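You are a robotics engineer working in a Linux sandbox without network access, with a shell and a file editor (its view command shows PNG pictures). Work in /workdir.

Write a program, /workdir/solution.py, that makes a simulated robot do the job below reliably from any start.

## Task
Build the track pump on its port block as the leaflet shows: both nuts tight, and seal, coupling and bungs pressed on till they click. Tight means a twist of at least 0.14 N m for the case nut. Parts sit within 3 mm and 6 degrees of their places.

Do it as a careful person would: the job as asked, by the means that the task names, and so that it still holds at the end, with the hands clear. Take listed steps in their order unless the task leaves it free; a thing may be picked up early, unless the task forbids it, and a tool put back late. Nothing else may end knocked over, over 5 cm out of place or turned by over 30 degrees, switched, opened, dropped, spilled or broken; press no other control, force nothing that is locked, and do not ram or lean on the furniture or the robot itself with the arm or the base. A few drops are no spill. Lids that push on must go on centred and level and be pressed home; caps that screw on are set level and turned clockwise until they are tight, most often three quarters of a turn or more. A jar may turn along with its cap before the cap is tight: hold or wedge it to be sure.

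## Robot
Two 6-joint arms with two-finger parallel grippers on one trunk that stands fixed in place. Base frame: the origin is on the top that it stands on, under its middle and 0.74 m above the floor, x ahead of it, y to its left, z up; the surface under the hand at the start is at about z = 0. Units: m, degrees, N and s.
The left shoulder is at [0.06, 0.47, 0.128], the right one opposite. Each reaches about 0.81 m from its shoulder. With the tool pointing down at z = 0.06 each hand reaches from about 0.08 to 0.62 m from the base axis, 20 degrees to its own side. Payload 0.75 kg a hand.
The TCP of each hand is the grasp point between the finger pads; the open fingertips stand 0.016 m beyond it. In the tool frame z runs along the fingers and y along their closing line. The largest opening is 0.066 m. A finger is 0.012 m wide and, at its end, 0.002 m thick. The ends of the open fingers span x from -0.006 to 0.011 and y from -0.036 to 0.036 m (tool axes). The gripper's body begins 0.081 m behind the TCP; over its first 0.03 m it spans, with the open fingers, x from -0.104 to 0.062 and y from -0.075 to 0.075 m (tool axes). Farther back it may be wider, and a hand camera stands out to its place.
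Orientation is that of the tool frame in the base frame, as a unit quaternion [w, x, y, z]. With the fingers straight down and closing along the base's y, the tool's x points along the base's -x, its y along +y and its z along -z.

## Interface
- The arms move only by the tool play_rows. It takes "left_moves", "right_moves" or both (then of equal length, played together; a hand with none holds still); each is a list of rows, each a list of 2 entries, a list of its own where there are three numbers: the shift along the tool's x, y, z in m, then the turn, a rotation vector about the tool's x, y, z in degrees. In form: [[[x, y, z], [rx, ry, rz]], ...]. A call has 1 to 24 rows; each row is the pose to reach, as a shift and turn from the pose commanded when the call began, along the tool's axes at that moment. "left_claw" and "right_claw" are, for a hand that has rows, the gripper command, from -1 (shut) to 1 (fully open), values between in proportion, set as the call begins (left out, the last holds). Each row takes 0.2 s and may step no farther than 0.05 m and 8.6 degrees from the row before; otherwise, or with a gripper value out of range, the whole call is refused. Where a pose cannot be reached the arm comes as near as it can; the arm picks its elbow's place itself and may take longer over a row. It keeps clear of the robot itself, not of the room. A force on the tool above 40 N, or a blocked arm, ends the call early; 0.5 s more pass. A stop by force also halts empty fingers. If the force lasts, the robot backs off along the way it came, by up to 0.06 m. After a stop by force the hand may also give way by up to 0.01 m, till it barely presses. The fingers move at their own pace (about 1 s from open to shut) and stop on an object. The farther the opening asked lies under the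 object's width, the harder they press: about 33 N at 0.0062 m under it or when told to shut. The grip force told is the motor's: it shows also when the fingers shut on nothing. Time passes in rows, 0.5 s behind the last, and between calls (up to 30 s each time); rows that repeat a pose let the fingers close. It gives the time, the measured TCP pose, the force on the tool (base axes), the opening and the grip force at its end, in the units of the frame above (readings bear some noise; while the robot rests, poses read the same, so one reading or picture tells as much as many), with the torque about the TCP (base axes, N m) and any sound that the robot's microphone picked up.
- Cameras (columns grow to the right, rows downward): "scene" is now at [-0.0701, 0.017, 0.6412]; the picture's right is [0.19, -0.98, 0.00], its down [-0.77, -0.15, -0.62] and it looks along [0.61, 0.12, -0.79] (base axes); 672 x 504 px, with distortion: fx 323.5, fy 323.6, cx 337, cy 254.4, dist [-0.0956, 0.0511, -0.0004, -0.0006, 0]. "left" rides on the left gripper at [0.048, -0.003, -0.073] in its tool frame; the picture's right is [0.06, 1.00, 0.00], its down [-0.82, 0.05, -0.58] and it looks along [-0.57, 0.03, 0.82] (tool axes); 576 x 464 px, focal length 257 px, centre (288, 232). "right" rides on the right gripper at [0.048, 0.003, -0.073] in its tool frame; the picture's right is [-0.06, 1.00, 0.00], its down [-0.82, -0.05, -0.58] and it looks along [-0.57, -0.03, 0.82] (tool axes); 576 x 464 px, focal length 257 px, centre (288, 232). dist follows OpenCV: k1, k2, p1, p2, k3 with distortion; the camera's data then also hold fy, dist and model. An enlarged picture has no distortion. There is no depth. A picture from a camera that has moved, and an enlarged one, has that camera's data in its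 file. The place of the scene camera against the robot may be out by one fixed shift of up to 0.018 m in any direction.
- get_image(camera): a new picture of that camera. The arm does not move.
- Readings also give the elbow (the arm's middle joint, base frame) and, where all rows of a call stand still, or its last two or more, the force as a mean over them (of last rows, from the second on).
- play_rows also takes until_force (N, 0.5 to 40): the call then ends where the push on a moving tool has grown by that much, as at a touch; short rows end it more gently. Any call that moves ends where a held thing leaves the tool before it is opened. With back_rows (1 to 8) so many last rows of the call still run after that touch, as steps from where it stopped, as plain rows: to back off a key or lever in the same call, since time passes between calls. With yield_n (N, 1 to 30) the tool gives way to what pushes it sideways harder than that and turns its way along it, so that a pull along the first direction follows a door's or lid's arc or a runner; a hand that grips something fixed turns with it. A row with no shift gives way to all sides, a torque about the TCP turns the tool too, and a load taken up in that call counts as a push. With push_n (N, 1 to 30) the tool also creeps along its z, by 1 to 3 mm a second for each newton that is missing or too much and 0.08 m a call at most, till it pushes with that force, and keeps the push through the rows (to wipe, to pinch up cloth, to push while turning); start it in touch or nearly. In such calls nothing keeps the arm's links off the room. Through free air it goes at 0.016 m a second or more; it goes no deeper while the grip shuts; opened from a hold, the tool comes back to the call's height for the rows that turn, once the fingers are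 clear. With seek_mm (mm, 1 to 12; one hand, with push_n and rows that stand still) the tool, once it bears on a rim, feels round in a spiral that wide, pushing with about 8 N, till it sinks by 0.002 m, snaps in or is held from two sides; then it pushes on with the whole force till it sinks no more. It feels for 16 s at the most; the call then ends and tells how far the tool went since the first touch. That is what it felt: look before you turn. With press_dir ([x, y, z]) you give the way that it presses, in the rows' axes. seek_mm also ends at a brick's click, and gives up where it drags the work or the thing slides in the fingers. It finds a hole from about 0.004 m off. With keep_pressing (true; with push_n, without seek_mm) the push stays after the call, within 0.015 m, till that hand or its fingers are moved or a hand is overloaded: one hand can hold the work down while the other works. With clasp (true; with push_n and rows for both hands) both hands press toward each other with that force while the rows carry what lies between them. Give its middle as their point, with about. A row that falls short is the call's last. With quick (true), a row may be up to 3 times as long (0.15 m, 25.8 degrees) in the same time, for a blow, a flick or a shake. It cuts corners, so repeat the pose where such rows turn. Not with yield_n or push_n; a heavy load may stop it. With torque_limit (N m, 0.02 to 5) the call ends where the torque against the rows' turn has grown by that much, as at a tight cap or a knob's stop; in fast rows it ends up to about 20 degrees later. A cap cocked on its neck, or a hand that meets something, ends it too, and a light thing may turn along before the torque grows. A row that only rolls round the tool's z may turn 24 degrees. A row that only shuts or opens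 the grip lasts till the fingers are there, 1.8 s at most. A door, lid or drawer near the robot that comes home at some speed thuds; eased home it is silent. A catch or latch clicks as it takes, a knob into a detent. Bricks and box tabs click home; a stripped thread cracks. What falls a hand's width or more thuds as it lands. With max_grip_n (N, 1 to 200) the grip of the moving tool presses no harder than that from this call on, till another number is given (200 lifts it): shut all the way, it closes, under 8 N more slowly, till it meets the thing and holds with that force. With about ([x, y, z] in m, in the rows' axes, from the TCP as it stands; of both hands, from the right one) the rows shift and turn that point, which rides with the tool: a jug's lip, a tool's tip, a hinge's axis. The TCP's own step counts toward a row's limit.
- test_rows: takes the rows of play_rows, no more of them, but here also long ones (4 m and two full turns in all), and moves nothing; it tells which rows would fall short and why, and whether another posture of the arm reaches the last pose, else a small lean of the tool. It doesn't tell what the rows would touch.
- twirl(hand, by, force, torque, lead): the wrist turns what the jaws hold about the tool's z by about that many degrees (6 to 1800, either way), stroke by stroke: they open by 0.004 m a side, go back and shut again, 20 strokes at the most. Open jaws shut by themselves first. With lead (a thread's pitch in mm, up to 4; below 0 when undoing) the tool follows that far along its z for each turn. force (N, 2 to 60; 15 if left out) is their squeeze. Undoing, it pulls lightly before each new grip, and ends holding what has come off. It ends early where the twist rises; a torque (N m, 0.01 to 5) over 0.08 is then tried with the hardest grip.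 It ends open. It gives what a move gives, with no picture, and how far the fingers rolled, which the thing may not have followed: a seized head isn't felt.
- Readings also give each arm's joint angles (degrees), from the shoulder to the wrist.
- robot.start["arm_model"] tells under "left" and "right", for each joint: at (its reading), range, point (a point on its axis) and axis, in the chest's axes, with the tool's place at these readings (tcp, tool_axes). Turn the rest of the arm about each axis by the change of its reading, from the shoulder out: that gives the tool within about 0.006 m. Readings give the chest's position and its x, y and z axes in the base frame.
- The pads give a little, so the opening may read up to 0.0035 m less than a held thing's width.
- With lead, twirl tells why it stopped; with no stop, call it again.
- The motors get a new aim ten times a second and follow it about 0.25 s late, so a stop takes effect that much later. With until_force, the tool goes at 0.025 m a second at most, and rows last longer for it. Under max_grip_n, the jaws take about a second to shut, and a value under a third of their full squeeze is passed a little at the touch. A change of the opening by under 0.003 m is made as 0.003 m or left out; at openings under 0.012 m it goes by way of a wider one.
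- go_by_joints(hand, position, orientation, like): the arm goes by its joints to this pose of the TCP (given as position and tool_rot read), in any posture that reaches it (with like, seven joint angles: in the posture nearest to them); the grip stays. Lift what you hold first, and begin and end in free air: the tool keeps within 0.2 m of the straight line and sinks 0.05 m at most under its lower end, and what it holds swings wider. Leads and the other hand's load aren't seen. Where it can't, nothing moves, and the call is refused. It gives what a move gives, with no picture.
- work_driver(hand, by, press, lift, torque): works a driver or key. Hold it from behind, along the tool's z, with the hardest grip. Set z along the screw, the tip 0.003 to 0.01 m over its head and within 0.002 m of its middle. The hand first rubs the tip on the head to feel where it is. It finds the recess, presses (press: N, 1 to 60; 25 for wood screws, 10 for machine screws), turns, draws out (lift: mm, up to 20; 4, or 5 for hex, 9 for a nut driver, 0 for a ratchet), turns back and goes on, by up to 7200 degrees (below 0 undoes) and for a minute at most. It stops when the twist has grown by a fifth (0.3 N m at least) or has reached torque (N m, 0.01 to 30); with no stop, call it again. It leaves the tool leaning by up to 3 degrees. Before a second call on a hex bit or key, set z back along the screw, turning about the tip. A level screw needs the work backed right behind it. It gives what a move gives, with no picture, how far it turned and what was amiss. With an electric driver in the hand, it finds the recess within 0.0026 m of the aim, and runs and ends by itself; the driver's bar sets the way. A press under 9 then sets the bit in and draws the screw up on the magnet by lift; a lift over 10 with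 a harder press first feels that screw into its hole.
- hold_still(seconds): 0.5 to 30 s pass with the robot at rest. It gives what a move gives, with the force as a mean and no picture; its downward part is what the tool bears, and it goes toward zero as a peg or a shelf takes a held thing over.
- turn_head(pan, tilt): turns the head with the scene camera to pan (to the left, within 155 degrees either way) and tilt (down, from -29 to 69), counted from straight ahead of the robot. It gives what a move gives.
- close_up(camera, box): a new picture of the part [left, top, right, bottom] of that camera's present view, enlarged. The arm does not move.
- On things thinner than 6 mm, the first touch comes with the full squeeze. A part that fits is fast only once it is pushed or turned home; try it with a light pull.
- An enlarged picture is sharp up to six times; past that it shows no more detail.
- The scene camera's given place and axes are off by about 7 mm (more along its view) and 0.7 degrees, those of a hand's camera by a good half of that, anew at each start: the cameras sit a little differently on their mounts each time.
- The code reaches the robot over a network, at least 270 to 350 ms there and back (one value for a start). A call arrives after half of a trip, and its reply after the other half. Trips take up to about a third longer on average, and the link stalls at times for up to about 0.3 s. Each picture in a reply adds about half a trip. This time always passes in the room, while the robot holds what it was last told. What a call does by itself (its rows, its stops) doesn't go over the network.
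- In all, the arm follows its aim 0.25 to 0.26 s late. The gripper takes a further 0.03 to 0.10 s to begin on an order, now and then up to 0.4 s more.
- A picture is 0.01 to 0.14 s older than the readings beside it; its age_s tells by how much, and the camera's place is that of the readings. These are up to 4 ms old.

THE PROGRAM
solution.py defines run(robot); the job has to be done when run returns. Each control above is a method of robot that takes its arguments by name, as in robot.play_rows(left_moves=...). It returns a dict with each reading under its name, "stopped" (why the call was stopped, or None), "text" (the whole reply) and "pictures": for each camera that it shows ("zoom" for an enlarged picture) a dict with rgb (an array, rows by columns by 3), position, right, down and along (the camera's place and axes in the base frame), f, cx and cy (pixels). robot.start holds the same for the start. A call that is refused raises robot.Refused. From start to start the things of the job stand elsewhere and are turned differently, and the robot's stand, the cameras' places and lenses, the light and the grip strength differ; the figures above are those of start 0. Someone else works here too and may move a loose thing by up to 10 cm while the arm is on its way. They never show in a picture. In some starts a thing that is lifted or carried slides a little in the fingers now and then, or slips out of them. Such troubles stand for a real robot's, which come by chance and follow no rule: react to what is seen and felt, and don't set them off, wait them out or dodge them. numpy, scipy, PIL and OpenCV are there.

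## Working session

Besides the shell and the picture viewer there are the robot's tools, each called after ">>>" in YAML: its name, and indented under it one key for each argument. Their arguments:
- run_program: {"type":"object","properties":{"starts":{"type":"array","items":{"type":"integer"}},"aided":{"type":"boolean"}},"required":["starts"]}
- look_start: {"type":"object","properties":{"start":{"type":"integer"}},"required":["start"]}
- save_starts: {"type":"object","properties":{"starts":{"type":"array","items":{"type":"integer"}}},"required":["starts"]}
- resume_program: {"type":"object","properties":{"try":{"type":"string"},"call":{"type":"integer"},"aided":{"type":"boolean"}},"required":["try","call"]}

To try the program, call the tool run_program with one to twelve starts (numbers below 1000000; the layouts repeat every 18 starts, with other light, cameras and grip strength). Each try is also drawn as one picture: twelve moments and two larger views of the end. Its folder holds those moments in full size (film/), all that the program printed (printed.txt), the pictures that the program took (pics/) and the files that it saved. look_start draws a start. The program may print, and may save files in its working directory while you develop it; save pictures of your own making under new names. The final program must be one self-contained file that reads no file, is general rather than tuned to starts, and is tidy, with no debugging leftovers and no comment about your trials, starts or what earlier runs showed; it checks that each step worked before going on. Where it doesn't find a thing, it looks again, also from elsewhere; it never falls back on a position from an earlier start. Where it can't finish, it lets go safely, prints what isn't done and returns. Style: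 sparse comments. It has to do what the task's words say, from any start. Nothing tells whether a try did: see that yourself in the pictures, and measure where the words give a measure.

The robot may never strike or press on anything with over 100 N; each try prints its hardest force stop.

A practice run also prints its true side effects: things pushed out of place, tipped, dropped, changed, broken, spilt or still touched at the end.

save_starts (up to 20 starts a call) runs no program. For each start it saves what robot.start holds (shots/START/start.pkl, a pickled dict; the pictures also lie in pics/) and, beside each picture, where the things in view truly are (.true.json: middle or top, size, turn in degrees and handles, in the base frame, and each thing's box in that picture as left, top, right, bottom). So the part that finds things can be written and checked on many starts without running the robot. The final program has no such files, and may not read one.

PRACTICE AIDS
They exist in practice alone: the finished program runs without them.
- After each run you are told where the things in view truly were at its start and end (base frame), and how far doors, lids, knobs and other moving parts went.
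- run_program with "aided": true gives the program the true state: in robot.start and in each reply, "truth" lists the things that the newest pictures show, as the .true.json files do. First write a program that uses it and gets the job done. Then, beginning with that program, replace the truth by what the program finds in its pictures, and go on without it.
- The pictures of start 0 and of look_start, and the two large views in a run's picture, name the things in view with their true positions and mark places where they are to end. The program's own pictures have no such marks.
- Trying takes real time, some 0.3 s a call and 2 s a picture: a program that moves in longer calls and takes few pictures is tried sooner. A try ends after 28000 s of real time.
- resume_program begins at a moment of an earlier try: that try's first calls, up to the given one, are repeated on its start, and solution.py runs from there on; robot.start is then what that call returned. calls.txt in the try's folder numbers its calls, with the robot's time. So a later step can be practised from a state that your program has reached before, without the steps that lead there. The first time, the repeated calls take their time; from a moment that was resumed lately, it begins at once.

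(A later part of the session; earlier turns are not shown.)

```bash
cd /workdir && ls src exp tools && wc -l src/*.py && cat src/a_kin.py src/b_solids.py
```

```text
exp:
common.py
e1.py
e2.py
e3.py
e4.py

src:
a_kin.py
b_solids.py
c_shapes.py
d_vision.py
e_calibration.py
f_arm.py
g_room.py
h_finding.py
i_hands.py

tools:
ba0.py
ba1.py
base0.py
base1.py
build.py
coup.py
det0.py
det1.py
det2.py
dev.py
err0.py
err1.py
err2.py
fric0.py
fric1.py
harness.py
kin0.py
mont.py
refit.py
showfits.py
showmov.py
vis0.py
  151 src/a_kin.py
  147 src/b_solids.py
  136 src/c_shapes.py
  154 src/d_vision.py
   64 src/e_calibration.py
  192 src/f_arm.py
   68 src/g_room.py
  151 src/h_finding.py
  162 src/i_hands.py
 1225 total
"""Builds the seven-piston track pump on its port block.

Lengths are in millimetres and angles in degrees, except at the robot's interface.
"""
import functools
import itertools

import cv2
import numpy as np
from scipy.optimize import least_squares
from scipy.spatial import ConvexHull
from scipy.spatial.transform import Rotation


# ---------------------------------------------------------------- poses

UP = np.array([0.0, 0.0, 1.0])
DOWN = np.diag([-1.0, 1.0, -1.0])


def norm(v):
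    return float(np.linalg.norm(v))


def unit(v):
    return np.asarray(v, float) / max(norm(v), 1e-12)


def wrap(angle, period=360.0):
    return (angle + period / 2) % period - period / 2


def bearing(v):
    return float(np.degrees(np.arctan2(v[1], v[0])))


def angle_between(a, b):
    return float(np.degrees(np.arccos(np.clip(unit(a) @ unit(b), -1, 1))))


def rot_y(angle):
    c, s = np.cos(np.radians(angle)), np.sin(np.radians(angle))
    return np.array([[c, 0, s], [0, 1.0, 0], [-s, 0, c]])


def rot_z(angle):
    c, s = np.cos(np.radians(angle)), np.sin(np.radians(angle))
    return np.array([[c, -s, 0], [s, c, 0], [0, 0, 1.0]])


def rot(vector):
    return cv2.Rodrigues(np.radians(np.asarray(vector, float)))[0]


def rot_vector(R):
    return Rotation.from_matrix(R).as_rotvec(degrees=True)


def rot_onto(a, b):
    axis = np.cross(a, b)
    if norm(axis) < 1e-9:
        axis = np.cross(a, [0.6, 0.8, 0.01])
    return rot(unit(axis) * angle_between(a, b))


def pose(p=(0, 0, 0), R=None):
    T = np.eye(4)
    T[:3, 3] = p
    if R is not None:
        T[:3, :3] = R
    return T


def inverse(T):
    return pose(-T[:3, :3].T @ T[:3, 3], T[:3, :3].T)


def apply(T, points):
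    return np.asarray(points, float) @ T[:3, :3].T + T[:3, 3]


def shifted(T, shift):
    return pose(T[:3, 3] + shift, T[:3, :3])


def raised(T, height):
    return shifted(T, UP * height)


def twist_pose(x):
    return pose(x[3:], rot(x[:3]))


def small_twist(T):
    turn = np.array([T[2, 1] - T[1, 2], T[0, 2] - T[2, 0], T[1, 0] - T[0, 1]]) / 2
    return np.r_[np.degrees(turn), T[:3, 3]]


def blend(A, B, share):
    turn = rot_vector(B[:3, :3] @ A[:3, :3].T)
    return pose(A[:3, 3] + (B[:3, 3] - A[:3, 3]) * share, rot(turn * share) @ A[:3, :3])


def tilt_of(T):
    return angle_between(T[:3, 2], UP)


# ---------------------------------------------------------------- arm kinematics

SIDES = ("left", "right")
SHOULDER = {"left": np.array([60.0, 470.0, 128.0]), "right": np.array([60.0, -470.0, 128.0])}
JOINT_SIGN = {"left": np.array([-1.0, 1, 1, -1, 1, -1]), "right": np.ones(6)}
UPPER_ARM, FOREARM, HAND = np.array([59.5, 0.0, 300.0]), 300.0, 199.7
CAMERA_MOUNT = {
    "left": pose([47.6, -2.9, -73.6], rot([-28.10, -26.45, 83.63])),
    "right": pose([47.8, 2.7, -72.0], rot([-26.90, -28.53, 90.20])),
}


def forward(side, q):
    R = rot_z(q[0]) @ rot_y(q[1])
    elbow = SHOULDER[side] + R @ UPPER_ARM
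    R = R @ rot_y(q[2])
    wrist = elbow + R[:, 2] * FOREARM
    R = R @ rot_z(q[3]) @ rot_y(q[4]) @ rot_z(q[5])
    return pose(wrist + R[:, 2] * HAND, R)


def solve_joints(side, T):
    w = T[:3, 3] - T[:3, 2] * HAND - SHOULDER[side]
    upper = norm(UPPER_ARM)
    cos_bend = (w @ w - upper ** 2 - FOREARM ** 2) / (2 * upper * FOREARM)
    if abs(cos_bend) > 1:
        return None
    bend, offset = np.arccos(cos_bend), np.arctan2(UPPER_ARM[0], UPPER_ARM[2])
    lift = np.arctan2(np.hypot(w[0], w[1]), w[2]) - np.arctan2(FOREARM * np.sin(bend), upper + FOREARM * cos_bend)
    waist, shoulder, elbow = bearing(w), np.degrees(lift - offset), np.degrees(bend + offset)
    M = (rot_z(waist) @ rot_y(shoulder + elbow)).T @ T[:3, :3]
    wrist = np.degrees([np.arctan2(M[1, 2], M[0, 2]), np.arccos(np.clip(M[2, 2], -1, 1)), np.arctan2(M[2, 1], -M[2, 0])])
    return np.r_[waist, shoulder, elbow, wrist]


def jacobian(side, q):
    """Rows: shift of the TCP, then turn of the tool, in base axes; columns: one degree of each joint."""
    T = forward(side, q)
    columns = []
    for step in np.eye(6) * 0.01:
        moved = forward(side, q + step)
        turn = small_twist(pose(R=moved[:3, :3] @ T[:3, :3].T))[:3]
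        columns.append(np.r_[moved[:3, 3] - T[:3, 3], turn] / 0.01)
    return np.array(columns).T


# ---------------------------------------------------------------- solids and their edges

def grid(*ranges):
    return np.array(list(itertools.product(*ranges)), float)


def spokes(count, first=0.0):
    angles = np.radians(first) + np.arange(count) * 2 * np.pi / count
    return np.c_[np.cos(angles), np.sin(angles), np.zeros(count)]


class Solid:
    """A convex body."""

    def __init__(self, *point_sets):
        points = np.vstack(point_sets)
        hull = ConvexHull(points)
        self.corners, self.faces = points[hull.vertices], points[hull.simplices]
        self.planes = np.unique(hull.equations.round(4), axis=0)
        self.low, self.high = points.min(0), points.max(0)

    def gaps(self, points):
        return (points @ self.planes[:, :3].T + self.planes[:, 3]).max(1)

    def gap(self, points, limit):
        near = points[np.all((points > self.low - limit) & (points < self.high + limit), axis=1)]
        return min(self.gaps(near).min(), limit) if len(near) else limit

    def hides(self, points, eye, margin):
        height = points @ self.planes[:, :3].T + self.planes[:, 3] - margin
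        slope = (eye - points) @ self.planes[:, :3].T + 1e-9
        enter = np.where(slope < 0, -height / slope, 0).max(1)
        leave = np.where(slope > 0, -height / slope, 1).min(1)
        return enter < leave

    def skin(self, spacing):
        points = []
        for a, b, c in self.faces:
            count = int(max(norm(b - a), norm(c - a), norm(c - b)) / spacing * 1.5) + 1
            shares = grid(range(count + 1), range(count + 1))
            points.append(a + shares[shares.sum(1) <= count] @ [b - a, c - a] / count)
        points = np.vstack([self.corners] + points)
        keep = np.unique(np.round(points / spacing), axis=0, return_index=True)[1]
        return np.vstack([self.corners, points[keep]])


def box(x, y, z):
    return Solid(grid(x, y, z))


def drum(radius, bottom, top, x=0.0, y=0.0):
    return Solid(*[spokes(20) * radius + [x, y, z] for z in (bottom, top)])


# The change of colour on crossing an edge along its normal.
ANY = np.zeros(3)
LIGHTER = np.ones(3) / 3
DARKER = -LIGHTER
OFF_BRASS = np.array([-0.7, -0.1, 0.5])
OFF_RED = np.array([-0.6, 0.5, 0.1])


def edge(points, tangents, normals, change):
    """One row for each sample: point, tangent, normal, change of colour."""
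    return np.hstack([np.broadcast_to(part, points.shape) for part in (points, tangents, normals, change)])


def circle(radius, z, change, x=0.0, y=0.0):
    out = spokes(int(np.clip(radius * 4, 20, 64)))
    return edge(out * radius + [x, y, z], np.cross(UP, out), out, change)


def line(start, end, normal, change):
    start, end = np.array(start, float), np.array(end, float)
    count = int(np.clip(norm(end - start) / 1.5, 4, 24))
    shares = (np.arange(count) + 0.5)[:, None] / count
    return edge(start + shares * (end - start), unit(end - start), normal, change)


def outline(corners, change):
    """The edges of a level polygon whose corners run anticlockwise."""
    return np.vstack([line(a + (b - a) * 0.1, b + (a - b) * 0.1, unit(np.cross(b - a, UP)), change)
                      for a, b in zip(corners, np.roll(corners, -1, axis=0))])


def flanks(eye, radius, bottom, top, change, x=0.0, y=0.0):
    """The two lines that bound an upright cylinder as seen from the eye."""
    sight = np.array([eye[0] - x, eye[1] - y, 0.0])
    if norm(sight) < radius * 1.2:
        return np.zeros((0, 12))
    turn = np.degrees(np.arccos(radius / norm(sight)))
    outs = [rot_z(way * turn) @ unit(sight) for way in (1, -1)]
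    return np.vstack([line(out * radius + [x, y, bottom], out * radius + [x, y, top], out, change) for out in outs])


def facing(edges, eye):
    level = (eye - edges[:, :3]) * [1, 1, 0]
    return (level * edges[:, 6:9]).sum(1) / np.linalg.norm(eye - edges[:, :3], axis=1)


def near_side(edges, eye):
    return edges[facing(edges, eye) > 0.02]


def far_side(edges, eye):
    return edges[facing(edges, eye) < -0.02]


class Thing:
    """A shape at a place."""

    def __init__(self, shape, T):
        self.shape, self.pose = shape, T

    @property
    def place(self):
        return self.pose[:3, 3]

    def hides(self, points, eye, margin):
        back = inverse(self.pose)
        points, eye = apply(back, points), apply(back, eye)
        return np.any([solid.hides(points, eye, margin) for solid in self.shape.solids], axis=0)

    def gap(self, points, limit):
        points = apply(inverse(self.pose), points)
        return min(solid.gap(points, limit) for solid in self.shape.solids)


class Shape:
    """Solids with an origin at the middle of their foot; period is the turn after which they look the same."""

    def __init__(self, name, solids, edges=None, period=0.0):
        self.name, self.solids, self.edges, self.period = name, solids, edges, period
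        self.height = max(solid.high[2] for solid in solids)
        self.radius = max(np.linalg.norm(solid.corners[:, :2], axis=1).max() for solid in solids)
        self.extent = np.hypot(self.radius, self.height)

    def exposes(self, points, eye):
        """Which of its own points are in sight; the rims of holes lie a little inside the solids."""
        margins = [np.clip(solid.gaps(points) - 0.3, -1.9, -0.45)[:, None] for solid in self.solids]
        return ~np.any([solid.hides(points, eye, margin) for solid, margin in zip(self.solids, margins)], axis=0)

    def skin(self):
        return np.vstack([solid.skin(5.0) for solid in self.solids])
```

```bash
cd /workdir && cat src/c_shapes.py src/d_vision.py
```

```text
# ---------------------------------------------------------------- the parts and fixtures

BLOCK_TOP, RING_TOP, STUD_TOP = 28.0, 36.8, 118.0
STUDS = [np.array([0.0, way * 53.9, 0.0]) for way in (1, -1)]
PORTS = [np.array([-55.9, way * 44.0, BLOCK_TOP]) for way in (1, -1)]


def block_edges(eye):
    top = outline(np.array([[-75.8, -72, BLOCK_TOP], [46, -72, BLOCK_TOP], [46, 72, BLOCK_TOP], [-75.8, 72, BLOCK_TOP]]), ANY)
    base = np.array([[-50.2, -100.2, 0], [50.2, -100.2, 0], [50.2, 100.2, 0], [-50.2, 100.2, 0]])
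    edges = [far_side(top, eye), far_side(outline(base + UP * 5, LIGHTER), eye), near_side(outline(base, LIGHTER), eye),
             circle(7.8, BLOCK_TOP, LIGHTER), circle(32.1, RING_TOP, DARKER), circle(29.4, RING_TOP, LIGHTER)]
    edges += [circle(8.2, BLOCK_TOP, LIGHTER, x, y) for x, y, _ in PORTS]
    edges += [near_side(circle(8.1, 7.4, DARKER, x, y), eye) for x, y in grid((-36, 36), (-88, 88))]
    for x, y, _ in STUDS:
        edges += [flanks(eye, 4.08, STUD_TOP - 13, STUD_TOP - 3, DARKER, x, y),
                  far_side(circle(3.3, STUD_TOP, DARKER, x, y), eye)]
    return np.vstack(edges)


BLOCK = Shape("port block", [box((-75.8, 46), (-72, 72), (0, BLOCK_TOP)), box((-50.2, 50.2), (-100.2, 100.2), (0, 5))]
              + [drum(4.08, 0, STUD_TOP, x, y) for x, y, _ in STUDS], block_edges, 360)

BORES = spokes(7) * 19.3
JAWS = [rot_z(turn) for turn in (0, 120, 240)]
SQUARE = np.array([[-1.0, -1, 0], [1, -1, 0], [1, 1, 0], [-1, 1, 0]])
FLANGE_TOP = 81.0


def plate_edges(eye):
    return np.vstack([circle(16.8, 6, DARKER), circle(21.75, 6, LIGHTER), far_side(circle(28.7, 5.7, OFF_BRASS), eye),
                      near_side(circle(7.9, 5, LIGHTER), eye)])


def barrel_edges(eye, filled=0):
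    edges = [circle(28.5, 42, DARKER), circle(7.85, 41.3, LIGHTER)]
    edges += [circle(6.2, 41.3, LIGHTER, x, y) for x, y, _ in BORES[filled:]]
    for x, y, _ in BORES[:filled]:
        edges += [circle(4.5, 50, DARKER, x, y), far_side(circle(6, 48.5, OFF_BRASS, x, y), eye)]
    return np.vstack(edges)


def piston_edges(eye):
    return np.vstack([circle(4.5, 42, DARKER), far_side(circle(6, 40.5, OFF_BRASS), eye), flanks(eye, 6, 34.5, 40, OFF_BRASS),
                      near_side(circle(6, 40.5, DARKER), eye), near_side(circle(6, 34, OFF_BRASS), eye),
                      flanks(eye, 6, 3, 32, ANY), near_side(circle(6, 1.5, ANY), eye)])


def shaft_edges(eye):
    return np.vstack([circle(6, 143, ANY), circle(7.5, 141.5, DARKER), flanks(eye, 7.5, 70, 138, ANY),
                      flanks(eye, 7.5, 3, 70, ANY)])


def bearing_edges(eye):
    return np.vstack([far_side(circle(28, 11.5, ANY), eye), near_side(circle(27.5, 12, DARKER), eye),
                      near_side(circle(28, 0.5, ANY), eye), flanks(eye, 28, 0.5, 11.5, ANY),
                      near_side(circle(7.8, 11, LIGHTER), eye), far_side(circle(9, 12, LIGHTER), eye)])


def case_edges(eye):
    edges = [circle(20.6, 101, DARKER), circle(15.1, 99.8, LIGHTER)]
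    for way in (1, -1):
        tip = circle(13, FLANGE_TOP, DARKER, way * 54)
        edges += [circle(4.5, FLANGE_TOP, LIGHTER, way * 54), tip[tip[:, 6] * way > 0.45]]
        for side in (1, -1):
            out = np.array([way * 0.444, side * 0.896, 0])
            edges.append(line(out * 37 + UP * FLANGE_TOP, out * 13 + [way * 54, 0, FLANGE_TOP], out, DARKER))
    return np.vstack(edges)


def stud_edges(eye):
    return np.vstack([circle(3.3, 7, DARKER), flanks(eye, 4.08, 1, 6, ANY)])


def nut_edges(eye):
    return np.vstack([outline(spokes(6, 30) * 7.5 + UP * 6, DARKER), circle(4.3, 6, LIGHTER)])


def seal_edges(eye):
    return np.vstack([far_side(circle(15, 10.6, OFF_RED), eye), near_side(circle(14.6, 11, DARKER), eye),
                      near_side(circle(7.6, 10.6, LIGHTER), eye), far_side(circle(8.0, 11, LIGHTER), eye),
                      flanks(eye, 15, 0.5, 10.5, OFF_RED), near_side(circle(15, 0.4, OFF_RED), eye)])


def coupling_edges(eye):
    edges = [far_side(circle(16.9, 19.4, LIGHTER), eye), near_side(circle(16.6, 19.8, DARKER), eye),
             flanks(eye, 16.9, 1, 18, ANY), near_side(circle(16.9, 0, LIGHTER), eye)]
    for jaw in JAWS:
        edges.append(near_side(outline((SQUARE * [3.7, 4.1, 0] + [11.2, 0, 28.7]) @ jaw.T, DARKER), eye))
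        edges.append(far_side(outline((SQUARE * [3.9, 4.3, 0] + [11.2, 0, 28.5]) @ jaw.T, ANY), eye))
    return np.vstack(edges)


def bung_edges(eye):
    return np.vstack([circle(10.7, 24, DARKER), far_side(circle(12, 22.7, OFF_RED), eye), flanks(eye, 12, 12, 22, OFF_RED),
                      near_side(circle(12, 11, OFF_RED), eye)])


PLATE = Shape("valve plate", [drum(29, 0, 6)], plate_edges)
BARREL = Shape("barrel", [drum(29, 0, 42)], barrel_edges, 360 / 7)
FILLED_BARREL = [Shape("barrel", BARREL.solids + [Solid(drum(6, 42, 48.5, x, y).corners, spokes(20) * 4.5 + [x, y, 50])
                                                  for x, y, _ in BORES[:filled]],
                       functools.partial(barrel_edges, filled=filled), 360 / 7) for filled in range(8)]
PISTON = Shape("piston", [Solid(drum(6, 0, 40.5).corners, spokes(20) * 4.5 + UP * 42)], piston_edges)
SHAFT = Shape("shaft", [Solid(drum(7.5, 0, 141.5).corners, spokes(20) * 6 + UP * 143)], shaft_edges)
BEARING = Shape("thrust bearing", [drum(28, 0, 12)], bearing_edges)
CASE = Shape("case", [drum(37, 0, FLANGE_TOP), drum(21, 0, 101), Solid(*[
    drum(radius, 71, FLANGE_TOP, x).corners for radius, x in ((13, -54), (37, 0), (13, 54))])], case_edges, 180)
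STUD_END = Shape("stud", [Solid(drum(4.08, 0, 6.2).corners, spokes(20) * 3.3 + UP * 7)], stud_edges)
NUT = Shape("nut", [Solid(spokes(6, 30) * 7.5, spokes(6, 30) * 7.5 + UP * 6)], nut_edges, 60)
SEAL = Shape("seal", [drum(15, 0, 11)], seal_edges)
COUPLING = Shape("coupling", [drum(17, 0, 20)] + [Solid(box((7.3, 15.1), (-4.3, 4.3), (20, 29)).corners @ jaw.T) for jaw in JAWS],
                 coupling_edges, 120)
BUNG = Shape("bung", [drum(8, 0, 10), Solid(drum(12, 10, 22.7).corners, spokes(20) * 10.7 + UP * 24)], bung_edges)

PLATE_REST = Shape("plate rest", [box((-37, 37), (-30, 30), (0, 5)), box((-37, 37), (-18, 18), (0, 16))])
SHAFT_STAND = Shape("shaft stand", [box((-20, 20), (-20, 20), (0, 40)), box((-20, 20), (-36, 36), (0, 9))])

# The finger's cross-sections: z, then the ranges of x and of y beyond half the opening.
FINGER = [(17.0, (-2.7, 7.3), (0, 1.8)), (-20, (-20, 19.5), (3.3, 23)), (-28, (-25, 22), (4, 25.5)),
          (-38, (-29, 29), (5, 27.5)), (-75, (-21, 24), (8, 27.5))]
PALM = Shape("palm", [box((-25, 25), (-77, 77), (-95, -74)), box((25, 62), (-13, 13), (-94, -68)),
                      box((-120, -40), (-26, 26), (-136, -88)), box((-40, 30), (-32, 32), (-225, -82))])
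FINGERS = [Shape("finger", [Solid(*[grid(x, np.array(y) * way, [z]) for z, x, y in sections])
                            for sections in (FINGER[:3], FINGER[2:])]) for way in (1, -1)]


def fingers_at(tool, opening):
    return [Thing(finger, tool @ pose([0, way * opening / 2, 0])) for finger, way in zip(FINGERS, (1, -1))]


RACK = Shape("rack", [box((-42, 42), (-86, 86), (0, 22)), box((-42, 42), (-105, 105), (0, 8))])
SPANNER = Shape("spanner", [box((-26, 26), (-56, 56), (0, 18)), box((-14, 14), (-90, 90), (0, 24))])
LEAFLET = Shape("leaflet", [Solid(grid((-3, 250), (-215, 215), [0]), grid((175, 250), (-215, 215), [330]))])


# ---------------------------------------------------------------- pictures and edge fitting

class View:
    """A picture without distortion, and the place of its camera."""

    def __init__(self, picture):
        self.rgb = picture["rgb"]
        self.image = cv2.GaussianBlur(self.rgb.astype(np.float32), (0, 0), 0.7)
        self.size = np.array(self.rgb.shape[1::-1])
        self.focal, self.centre = picture["f"], np.array([picture["cx"], picture["cy"]]) - 0.5
        axes = np.array([picture["right"], picture["down"], picture["along"]]).T
        self.told = pose(np.array(picture["position"]) * 1000, Rotation.from_matrix(axes).as_matrix())
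        self.pose = self.told
        self.blockers = []
        self.slope_cache = {}

    @property
    def eye(self):
        return self.pose[:3, 3]

    def project(self, points):
        local = apply(inverse(self.pose), points)
        return local[..., :2] / np.maximum(local[..., 2:], 1.0) * self.focal + self.centre

    def pixels_per_mm(self, point):
        return self.focal / max((point - self.eye) @ self.pose[:3, 2], 1.0)

    def on_level(self, pixel, z):
        ray = self.pose[:3, :3] @ np.r_[(np.asarray(pixel) - self.centre) / self.focal, 1]
        return self.eye + ray * (z - self.eye[2]) / ray[2]

    def shows(self, points, border=4):
        pixels = self.project(points)
        seen = np.all((pixels > border) & (pixels < self.size - 1 - border), axis=-1)
        for blocker in self.blockers:
            seen &= ~blocker.hides(points, self.eye, 1.0)
        return seen

    def colours(self, points):
        return sample(self.image, self.project(points)[None])[0]

    def slopes(self, blur):
        """The picture's gradient, scaled so that all clear edges count about the same."""
        blur = round(max(blur, 0.8), 1)
        if blur not in self.slope_cache:
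            smooth = cv2.GaussianBlur(self.image, (0, 0), blur)
            dx, dy = [cv2.Sobel(smooth, cv2.CV_32F, *way) * (blur / 8) for way in ((1, 0), (0, 1))]
            strength = np.sqrt((dx ** 2 + dy ** 2).mean(2, keepdims=True)) + 1.0 + 0.03 * smooth.mean(2, keepdims=True)
            self.slope_cache[blur] = dx / strength, dy / strength
        return self.slope_cache[blur]


def sample(image, pixels, mode=cv2.INTER_LINEAR):
    pixels = pixels.astype(np.float32)
    return cv2.remap(image, pixels[..., 0], pixels[..., 1], mode, borderMode=cv2.BORDER_REPLICATE)


def edge_response(step, change):
    """How well steps of colour, one row for each edge sample, agree with the expected change."""
    signed = np.einsum("nkc,nc->nk", step, change)
    return np.where(change.any(1)[:, None], signed, np.sqrt((step ** 2).mean(2)) * 0.8)


class Trace:
    """The visible edge samples of a thing in a picture."""

    def __init__(self, view, thing):
        eye = apply(inverse(thing.pose), view.eye)
        edges = thing.shape.edges(eye)
        points = apply(thing.pose, edges[:, :3])
        exposed = thing.shape.exposes(edges[:, :3], eye)
        keep = exposed & view.shows(points)
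        self.share = keep.sum() / max(exposed.sum(), 1)
        self.view, self.points, self.change = view, points[keep], edges[keep, 9:]
        self.pixels = view.project(self.points)
        along, out = [view.project(self.points + edges[keep, k:k + 3] @ thing.pose[:3, :3].T * 0.01) - self.pixels
                      for k in (3, 6)]
        across = np.c_[along[:, 1], -along[:, 0]] / (np.linalg.norm(along, axis=1, keepdims=True) + 1e-12)
        self.normals = across * np.where((across * out).sum(1) < 0, -1, 1)[:, None]

    def motion(self, frame):
        """Pixel shifts of the samples for each of the six small twists in the given frame."""
        moves = [frame @ twist_pose(step) @ inverse(frame) for step in np.eye(6) * 0.01]
        return np.stack([self.view.project(apply(move, self.points)) - self.pixels for move in moves], axis=2) / 0.01

    def scores(self, shifts, blur):
        pixels = self.pixels[:, None] + shifts
        dx, dy = [sample(slope, pixels) for slope in self.view.slopes(blur)]
        step = dx * self.normals[:, None, :1] + dy * self.normals[:, None, 1:]
        return edge_response(step, self.change).sum(0) / (len(pixels) + 5)

    def offsets(self, reach):
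        """Distance along each normal to the best edge of the picture, and that edge's strength."""
        steps = np.arange(-reach - 1.5, reach + 1.51, 0.5)
        along = np.c_[-self.normals[:, 1], self.normals[:, 0]]
        profile = sum(sample(self.view.image, (self.pixels + k * along)[:, None] + self.normals[:, None] * steps[:, None],
                             cv2.INTER_CUBIC) for k in (-1, 0, 1)) / 3
        response, steps = edge_response(profile[:, 3:] - profile[:, :-3], self.change), steps[2:-2] + 0.25
        steps = np.r_[steps[0] - 0.5, steps]
        inner = response[:, 1:-1]
        peaks = (inner >= response[:, 2:]) & (inner > response[:, :-2]) & (inner > 0)
        merit = peaks * np.sqrt(np.abs(inner)) * np.exp(-(steps[1:-1] / reach) ** 2)
        rows, best = np.arange(len(merit)), merit.argmax(1) + 1
        before, peak, after = [response[rows, best + k] for k in (-1, 0, 1)]
        fine = np.clip(0.5 * (before - after) / (before - 2 * peak + after - 1e-9), -1, 1)
        return steps[best] + 0.5 * fine, peak * (merit.max(1) > 0)


def twisted(T, frame, twist):
    return frame @ twist_pose(twist) @ inverse(frame) @ T


def search(view, shape, starts, frame, twists, step):
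    """The best of the start poses, each moved by each twist, with its score; step is the twists' spacing."""
    best, best_score = starts[0], -1.0
    for T in starts:
        trace = Trace(view, Thing(shape, T))
        if len(trace.points) < 8:
            continue
        blur = 0.6 * step * view.pixels_per_mm(trace.points.mean(0))
        motion = trace.motion(frame)
        for part in np.array_split(twists, len(twists) // 4000 + 1):
            scores = trace.scores(np.einsum("nak,mk->nma", motion, part), blur)
            if scores.max() > best_score:
                best, best_score = twisted(T, frame, part[scores.argmax()]), scores.max()
    return best, best_score


class Fit:
    """Pulls a shape onto the edges of a picture; spread tells how far each twist in the frame may be from zero."""

    def __init__(self, view, shape, T, frame, spread, reach, prior=None):
        prior = T if prior is None else prior
        stiffness = np.diag(1 / np.asarray(spread, float) ** 2)
        self.pose, self.support, self.count, self.share, self.information = T, 0.0, 0, 0.0, np.zeros((6, 6))
        for reach in np.maximum(reach * np.array([1.0, 0.7, 0.45, 0.3, 0.2]), 2.0):
            trace = Trace(view, Thing(shape, self.pose))
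            if len(trace.points) < 8:
                return
            offsets, strength = trace.offsets(reach)
            slopes = np.einsum("nak,na->nk", trace.motion(frame), trace.normals)
            scatter = np.hypot(0.12 * reach + 0.25, 0.15 * view.pixels_per_mm(trace.points.mean(0)))
            trust = np.clip((strength - 3) / 15, 0, 1) / scatter ** 2
            drift, twist = small_twist(inverse(frame) @ self.pose @ inverse(prior) @ frame), np.zeros(6)
            for scale in np.array([1.0, 0.5, 0.3, 0.2, 0.2]) * reach:
                weights = trust / (1 + ((offsets - slopes @ twist) / scale) ** 2) ** 2
                self.information = slopes.T @ (slopes * weights[:, None])
                twist = np.linalg.solve(self.information + stiffness, slopes.T @ (weights * offsets) - stiffness @ drift)
            self.pose = twisted(self.pose, frame, twist)
        self.share, self.count = trace.share, len(offsets)
        matched = (np.abs(offsets - slopes @ twist) < max(scatter, 1.0)) & (strength > 3)
        self.support = float(np.average(matched, weights=np.where(trace.change.any(1), 1.0, 0.4)))
```

```bash
cd /workdir && cat src/e_calibration.py src/f_arm.py src/g_room.py
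```

```text
# ---------------------------------------------------------------- calibration on the port block

def span(limit, step):
    count = int(round(limit / step))
    return np.arange(-count, count + 1) * step


def sight_block(view, block, doubt):
    """Fits the block in a picture whose camera may be off by so many degrees."""
    middle = apply(block, UP * BLOCK_TOP)
    frame = pose(view.eye, rot_onto(UP, unit(middle - view.eye)))
    distance = norm(middle - view.eye)
    step = np.degrees(2.5 / distance)
    twists = grid(span(doubt, step), span(doubt, step), span(doubt * 0.6, 2.0), [0], [0], span(doubt * 1.5, 8.0))
    found, _ = search(view, BLOCK, [block], frame, twists, 2.5)
    reach = 4 * view.pixels_per_mm(middle)
    found = Fit(view, BLOCK, found, block, [5, 5, 5, 20, 20, 20], reach).pose
    return Fit(view, BLOCK, found, block, [5, 5, 5, 20, 20, 20], reach / 2)


class Calibration:
    """The errors of an arm's joint readings (6), of its camera's mount (6) and of its foot's place (2)."""

    SPREAD = np.array([1.5, 0.6, 0.6, 3, 3, 3, 0.4, 0.4, 0.4, 4, 4, 4, 15, 15])
    SCATTER = np.diag([0.06, 0.06, 0.06, 0.2, 0.2, 0.2]) ** 2

    def __init__(self, side):
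        self.side, self.sightings, self.touches = side, [], []
        self.adopt(np.zeros(14))

    def adopt(self, errors):
        self.errors, self.offsets, self.foot = errors, errors[:6], np.r_[errors[12:], 0]
        self.mount = CAMERA_MOUNT[self.side] @ twist_pose(errors[6:12])

    def tool(self, joints):
        return shifted(forward(self.side, joints + self.offsets), self.foot)

    def joints(self, tool):
        joints = solve_joints(self.side, shifted(tool, -self.foot))
        return None if joints is None else joints - self.offsets

    def camera(self, joints):
        return self.tool(joints) @ self.mount

    def add(self, view, fit, block):
        doubt = np.linalg.inv(fit.information + np.eye(6) * 1e-3) + self.SCATTER
        weight = np.linalg.cholesky(np.linalg.inv(doubt)).T
        self.sightings.append((view.joints, inverse(view.pose) @ fit.pose, inverse(block), weight))
        self.solve()

    def add_touch(self, joints, point, height):
        self.touches.append((joints, point, height))
        self.solve()

    def solve(self):
        self.adopt(least_squares(self.misfit, self.errors, loss="soft_l1", f_scale=2.5, xtol=1e-5).x)

    def misfit(self, errors):
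        self.adopt(errors)
        terms = [weight @ small_twist(back @ self.camera(joints) @ seen) for joints, seen, back, weight in self.sightings]
        touches = [(apply(self.tool(joints), point)[2] - height) / 0.3 for joints, point, height in self.touches]
        return np.concatenate(terms + [touches, errors / self.SPREAD])


# ---------------------------------------------------------------- moving an arm

class Trouble(Exception):
    """A step did not work out."""


FULL_OPENING = 66.0
JOINT_LOW = np.array([-170.0, -75, 19, -165, 8, -168])
JOINT_HIGH = np.array([170.0, 66, 168, 165, 121, 168])
SWAYING = np.array([True, False, False, True, False, True])
JOINT_STIFFNESS = np.radians([43.0, 265, 227, 10, 37, 10])


def joint_margin(joints):
    return -90.0 if joints is None else float(np.minimum(joints - JOINT_LOW, JOINT_HIGH - joints).min())


def sag(joints):
    return np.array([0, 0.75 + np.sin(np.radians(joints[1] + 11.2)), 0.42, 0, 0, 0])


def friction(joints):
    return np.array([0.13, 0.5 + 0.55 * abs(np.sin(np.radians(joints[1] + 11.2))), 0.52, 0.25, 0.2, 0.18])


class Camera:
    def __init__(self, robot, name):
        picture = robot.start["pictures"][name]
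        self.robot, self.name = robot, name
        self.size = np.array(picture["rgb"].shape[1::-1])
        self.focal, self.centre = picture["f"], np.array([picture["cx"], picture["cy"]])
        self.bend = picture.get("dist", [0, 0])

    def pixels(self, camera_pose, points):
        local = apply(inverse(camera_pose), points)
        flat = local[:, :2] / np.maximum(local[:, 2:], 1.0)
        r2 = np.minimum((flat ** 2).sum(1, keepdims=True), 2.0)
        return flat * (1 + self.bend[0] * r2 + self.bend[1] * r2 ** 2) * self.focal + self.centre

    def whole(self):
        return View(self.robot.get_image(camera=self.name)["pictures"][self.name])

    def enlarged(self, camera_pose, points, border):
        pixels = np.clip(self.pixels(camera_pose, points), 0, self.size)
        low, high = pixels.min(0) - border, pixels.max(0) + border
        half = self.size / 2 * np.clip(((high - low) / self.size).max(), 1 / 6, 0.98)
        middle = np.clip((low + high) / 2, half, self.size - half)
        area = [int(round(v)) for v in (*(middle - half), *(middle + half))]
        return View(self.robot.close_up(camera=self.name, box=area)["pictures"]["zoom"])


class Arm:
    """Poses are true ones; joints are as the motors read them; the aim is what the motors are told."""

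    def __init__(self, robot, side):
        self.robot, self.side = robot, side
        self.camera, self.calibration = Camera(robot, side), Calibration(side)
        self.trims, self.bias, self.load = np.zeros((2, 6)), np.zeros(6), 0.0
        self.read(robot.start)
        self.aim = self.joints - sag(self.joints)

    def read(self, reply):
        w, x, y, z = reply[self.side + "_tool_rot"]
        told = pose(np.array(reply[self.side + "_position"]) * 1000, Rotation.from_quat([x, y, z, w]).as_matrix())
        self.joints = solve_joints(self.side, told)
        if self.joints is None:
            self.joints = np.array(reply[self.side + "_joint angles"])[[0, 1, 3, 4, 5, 6]] * JOINT_SIGN[self.side]
        self.opening = reply[self.side + "_width"] * 1000
        self.reply = reply

    @property
    def tool(self):
        return self.calibration.tool(self.joints)

    def look(self, points=None, border=10):
        if points is None:
            view = self.camera.whole()
        else:
            view = self.camera.enlarged(self.calibration.camera(self.joints), points, border)
        view.joints = solve_joints(self.side, view.told @ inverse(CAMERA_MOUNT[self.side]))
        view.joints = self.joints if view.joints is None else view.joints
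        view.pose = self.calibration.camera(view.joints)
        view.blockers = fingers_at(self.calibration.tool(view.joints), self.opening)
        return view

    def play(self, aims, opening=None, **options):
        """Returns False if the robot did not go through all rows."""
        if opening is not None:
            options[self.side + "_claw"] = float(np.clip(opening / FULL_OPENING * 2 - 1, -1, 1))
        for first in range(0, len(aims), 24):
            back = inverse(forward(self.side, self.aim))
            steps = [back @ forward(self.side, aim) for aim in aims[first:first + 24]]
            options[self.side + "_moves"] = [[(T[:3, 3] / 1000).tolist(), rot_vector(T[:3, :3]).tolist()] for T in steps]
            self.read(self.robot.play_rows(**options))
            self.aim = aims[first:first + 24][-1]
            if self.reply["stopped"] or "out of reach" in self.reply["text"]:
                self.aim = self.joints
                return False
        return True

    def rows_between(self, start, end, pace):
        """Joint positions from start to end, at most pace apart at the TCP."""
        for count in itertools.count(1):
            path = np.linspace(start, end, count + 1)
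            poses = [forward(self.side, joints) for joints in path]
            steps = [inverse(a) @ b for a, b in zip(poses, poses[1:])]
            if all(norm(T[:3, 3]) <= pace and np.trace(T[:3, :3]) > 2.98 for T in steps):
                return list(path[1:])

    def motion(self, joints, point):
        """The shift of a point of the tool for one degree of each joint."""
        J = jacobian(self.side, joints + self.calibration.offsets)
        return J[:3] + np.radians(np.cross(J[3:].T, self.calibration.tool(joints)[:3, :3] @ point).T)

    def lead(self, joints, step, force=np.zeros(3), point=np.zeros(3)):
        """How far the aim must lie from joints that arrive by this step and exert this force."""
        way = np.clip(step / 0.15, -1, 1)
        lead = way * friction(joints) - sag(joints) + (self.trims[0] * (1 + way) + self.trims[1] * (1 - way)) / 2
        if self.load or force.any():
            lead += np.degrees(self.motion(joints, point).T @ (force + UP * self.load)) / 1000 / JOINT_STIFFNESS
        return lead + self.bias * (1 - np.abs(way))

    def follow(self, waypoints, pace=30.0, hold=0, learning=0.3, **options):
        aims, path = [self.aim], [self.joints]
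        for joints in waypoints:
            near = len(path) > 1 and np.abs(joints - path[-1]).max() < 3
            step = (joints - path[-2 if near else -1])
            step = np.where((np.abs(step) < 0.4) & SWAYING, 0, step)
            aims += self.rows_between(aims[-1], joints + self.lead(joints, step), pace)
            path.append(joints)
        done = self.play(aims[1:] + aims[-1:] * hold, **options)
        if done:
            miss = np.clip(path[-1] - self.joints, -1, 1)
            self.trims += learning * miss * [step > 0.5, step < -0.5]
            self.bias = np.clip(self.bias + learning * miss, -0.25, 0.25) * SWAYING * (step == 0)
        return done

    def joints_for(self, tool):
        joints = self.calibration.joints(tool)
        if joint_margin(joints) < -5:
            raise Trouble("the %s arm cannot reach there" % self.side)
        return joints

    def line_to(self, tool, point, pace):
        """Joint positions along a straight line; the shoulder sticks in small moves, so elbow and wrist make them."""
        count = int(norm(tool[:3, 3] - self.tool[:3, 3]) / pace) + 1
        path = [self.joints_for(blend(self.tool, tool, k / count)) for k in range(1, count + 1)]
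        if max(abs(joints[1] - self.joints[1]) for joints in path) < 0.5:
            motion = self.motion(path[-1], point)
            elbow, wrist = np.clip(np.linalg.lstsq(motion[:, [2, 4]], -motion[:, 1], rcond=None)[0], -3, 3)
            path = [joints + np.array([0, 1, elbow, 0, wrist, 0]) * (self.joints[1] - joints[1]) for joints in path]
        return path

    def slide(self, tool, point=np.zeros(3), pace=8.0, hold=1, learning=0.0, **options):
        return self.follow(self.line_to(tool, point, pace), 45, hold, learning, **options)

    def miss(self, tool, point):
        return apply(self.tool, point) - apply(tool, point)

    def settle(self, tool, point, tolerance=0.8, tries=3):
        """Comes down onto a pose in sweeps, since the joints stick in small steps."""
        for attempt in range(tries):
            self.slide(raised(tool, 11), point, 6, int(attempt == 0), 0.6 * (attempt == 0))
            self.slide(tool, point, 5, 1, 0.6)
            miss = self.miss(tool, point)
            if norm(miss[:2]) < tolerance * (1 + 0.3 * attempt) and abs(miss[2]) < 2:
                break

    def press(self, tool, point, force, pace=5.0):
        """Goes straight down toward a pose, and bears with about this force on what stops a point of the tool there."""
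        step = (self.joints_for(tool) - self.joints_for(raised(tool, 8))) * ~SWAYING
        path = self.line_to(tool, point, pace)
        aim = path[-1] + self.lead(path[-1], step, -UP * force, point)
        start = self.aim - self.joints
        aims = [self.aim]
        for k, joints in enumerate(path):
            share = min((k + 1) / min(len(path), 2), 1)
            aims += self.rows_between(aims[-1], joints + start * (1 - share) + (aim - path[-1]) * share, 7)
        return self.play(aims[1:] + aims[-1:])

    def set_opening(self, opening, rows=3, **options):
        self.play([self.aim] * rows, opening, **options)

    def take_up(self, joints):
        """Moves to joint positions in a way that makes the motors' aim known exactly."""
        T = forward(self.side, joints)
        x, y, z, w = Rotation.from_matrix(T[:3, :3]).as_quat()
        self.read(self.robot.go_by_joints(hand=self.side, position=(T[:3, 3] / 1000).tolist(),
                                          orientation=[float(v) for v in (w, x, y, z)]))
        self.aim = joints


# ---------------------------------------------------------------- keeping clear

POST = Shape("camera post", [drum(56, 0, 20), Solid(spokes(12) * 44, spokes(12) * 30 + [-140, 0, 560])])
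ARM_FOOT = Shape("arm foot", [drum(112, 0, 25), drum(62, 0, 150), box((-200, 0), (-55, 55), (0, 75))])


def hand_points(tool, opening):
    return np.vstack([apply(tool, PALM.skin)] + [apply(f.pose, f.shape.skin) for f in fingers_at(tool, opening)])


def clearance(points, obstacles, limit):
    low, high = points.min(0) - limit, points.max(0) + limit
    near = [thing for thing in obstacles if np.all(thing.place - thing.shape.extent < high)
            and np.all(thing.place + thing.shape.extent > low)]
    return min([limit] + [thing.gap(points, limit) for thing in near])


def link_clearance(arm, joints, obstacles):
    q = joints + arm.calibration.offsets
    elbow = SHOULDER[arm.side] + rot_z(q[0]) @ rot_y(q[1]) @ UPPER_ARM
    wrist = apply(arm.calibration.tool(joints), [0, 0, -HAND])
    spine = np.vstack([np.linspace(SHOULDER[arm.side], elbow, 12)[5:], np.linspace(elbow, wrist, 16)])
    return min(clearance(spine, obstacles, 80.0), spine[:, 2].min()) - 40


def route(arm, goal, obstacles, opening, load=None):
    """Joint positions that lead over everything to the goal; load is the held thing, placed in the tool's frame."""
    points = hand_points(np.eye(4), opening)[::3]
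    if load is not None:
        points = np.vstack([points, apply(load.pose, load.shape.skin[::2])])

    def room_at(joints):
        moved = apply(arm.calibration.tool(joints), points)
        return min(clearance(moved, obstacles, 25.0), moved[:, 2].min(), link_clearance(arm, joints, obstacles))

    def over(joints, height):
        tool = arm.calibration.tool(joints)
        rise = max(height - apply(tool, points)[:, 2].min(), 0)
        inward = unit((SHOULDER[arm.side] - tool[:3, 3]) * [1, 1, 0])
        steps = []
        for share in (0.33, 0.67, 1.0):
            place = tool[:3, 3] + UP * rise * share
            options = (arm.calibration.joints(pose(place + inward * max(k - 10, 0) * 10, rot(np.cross(UP, inward) * min(k, 10) * 3)
                                                   @ tool[:3, :3])) for k in range(50))
            steps.append(next((q for q in options if joint_margin(q) > min(10, joint_margin(joints) - 1)), joints))
        return steps

    ends = [(end, arm.calibration.tool(end)[:3, 3], room_at(end)) for end in (arm.joints, goal)]
    best, best_room = None, -np.inf
    for height in (0, 70, 105, 140, 175, 215, 260):
        waypoints = [arm.joints] + over(arm.joints, height) + over(goal, height)[::-1] + [goal]
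        waypoints = [b for a, b in zip([np.inf] + waypoints, waypoints) if np.abs(b - a).max() > 1e-3]
        spare = np.inf
        for joints in (q for a, b in zip(waypoints, waypoints[1:]) for q in arm.rows_between(a, b, 20.0)):
            place = arm.calibration.tool(joints)[:3, 3]
            wanted = min([18.0] + [room - 2 + 0.15 * norm(place - end) for _, end, room in ends])
            spare = min(spare, room_at(joints) - wanted)
            if spare < best_room:
                break
        if spare > best_room:
            best, best_room = waypoints[1:] or [goal], spare
        if spare >= 0:
            break
    if best_room < -8:
        raise Trouble("no free way for the %s arm" % arm.side)
    return best
```

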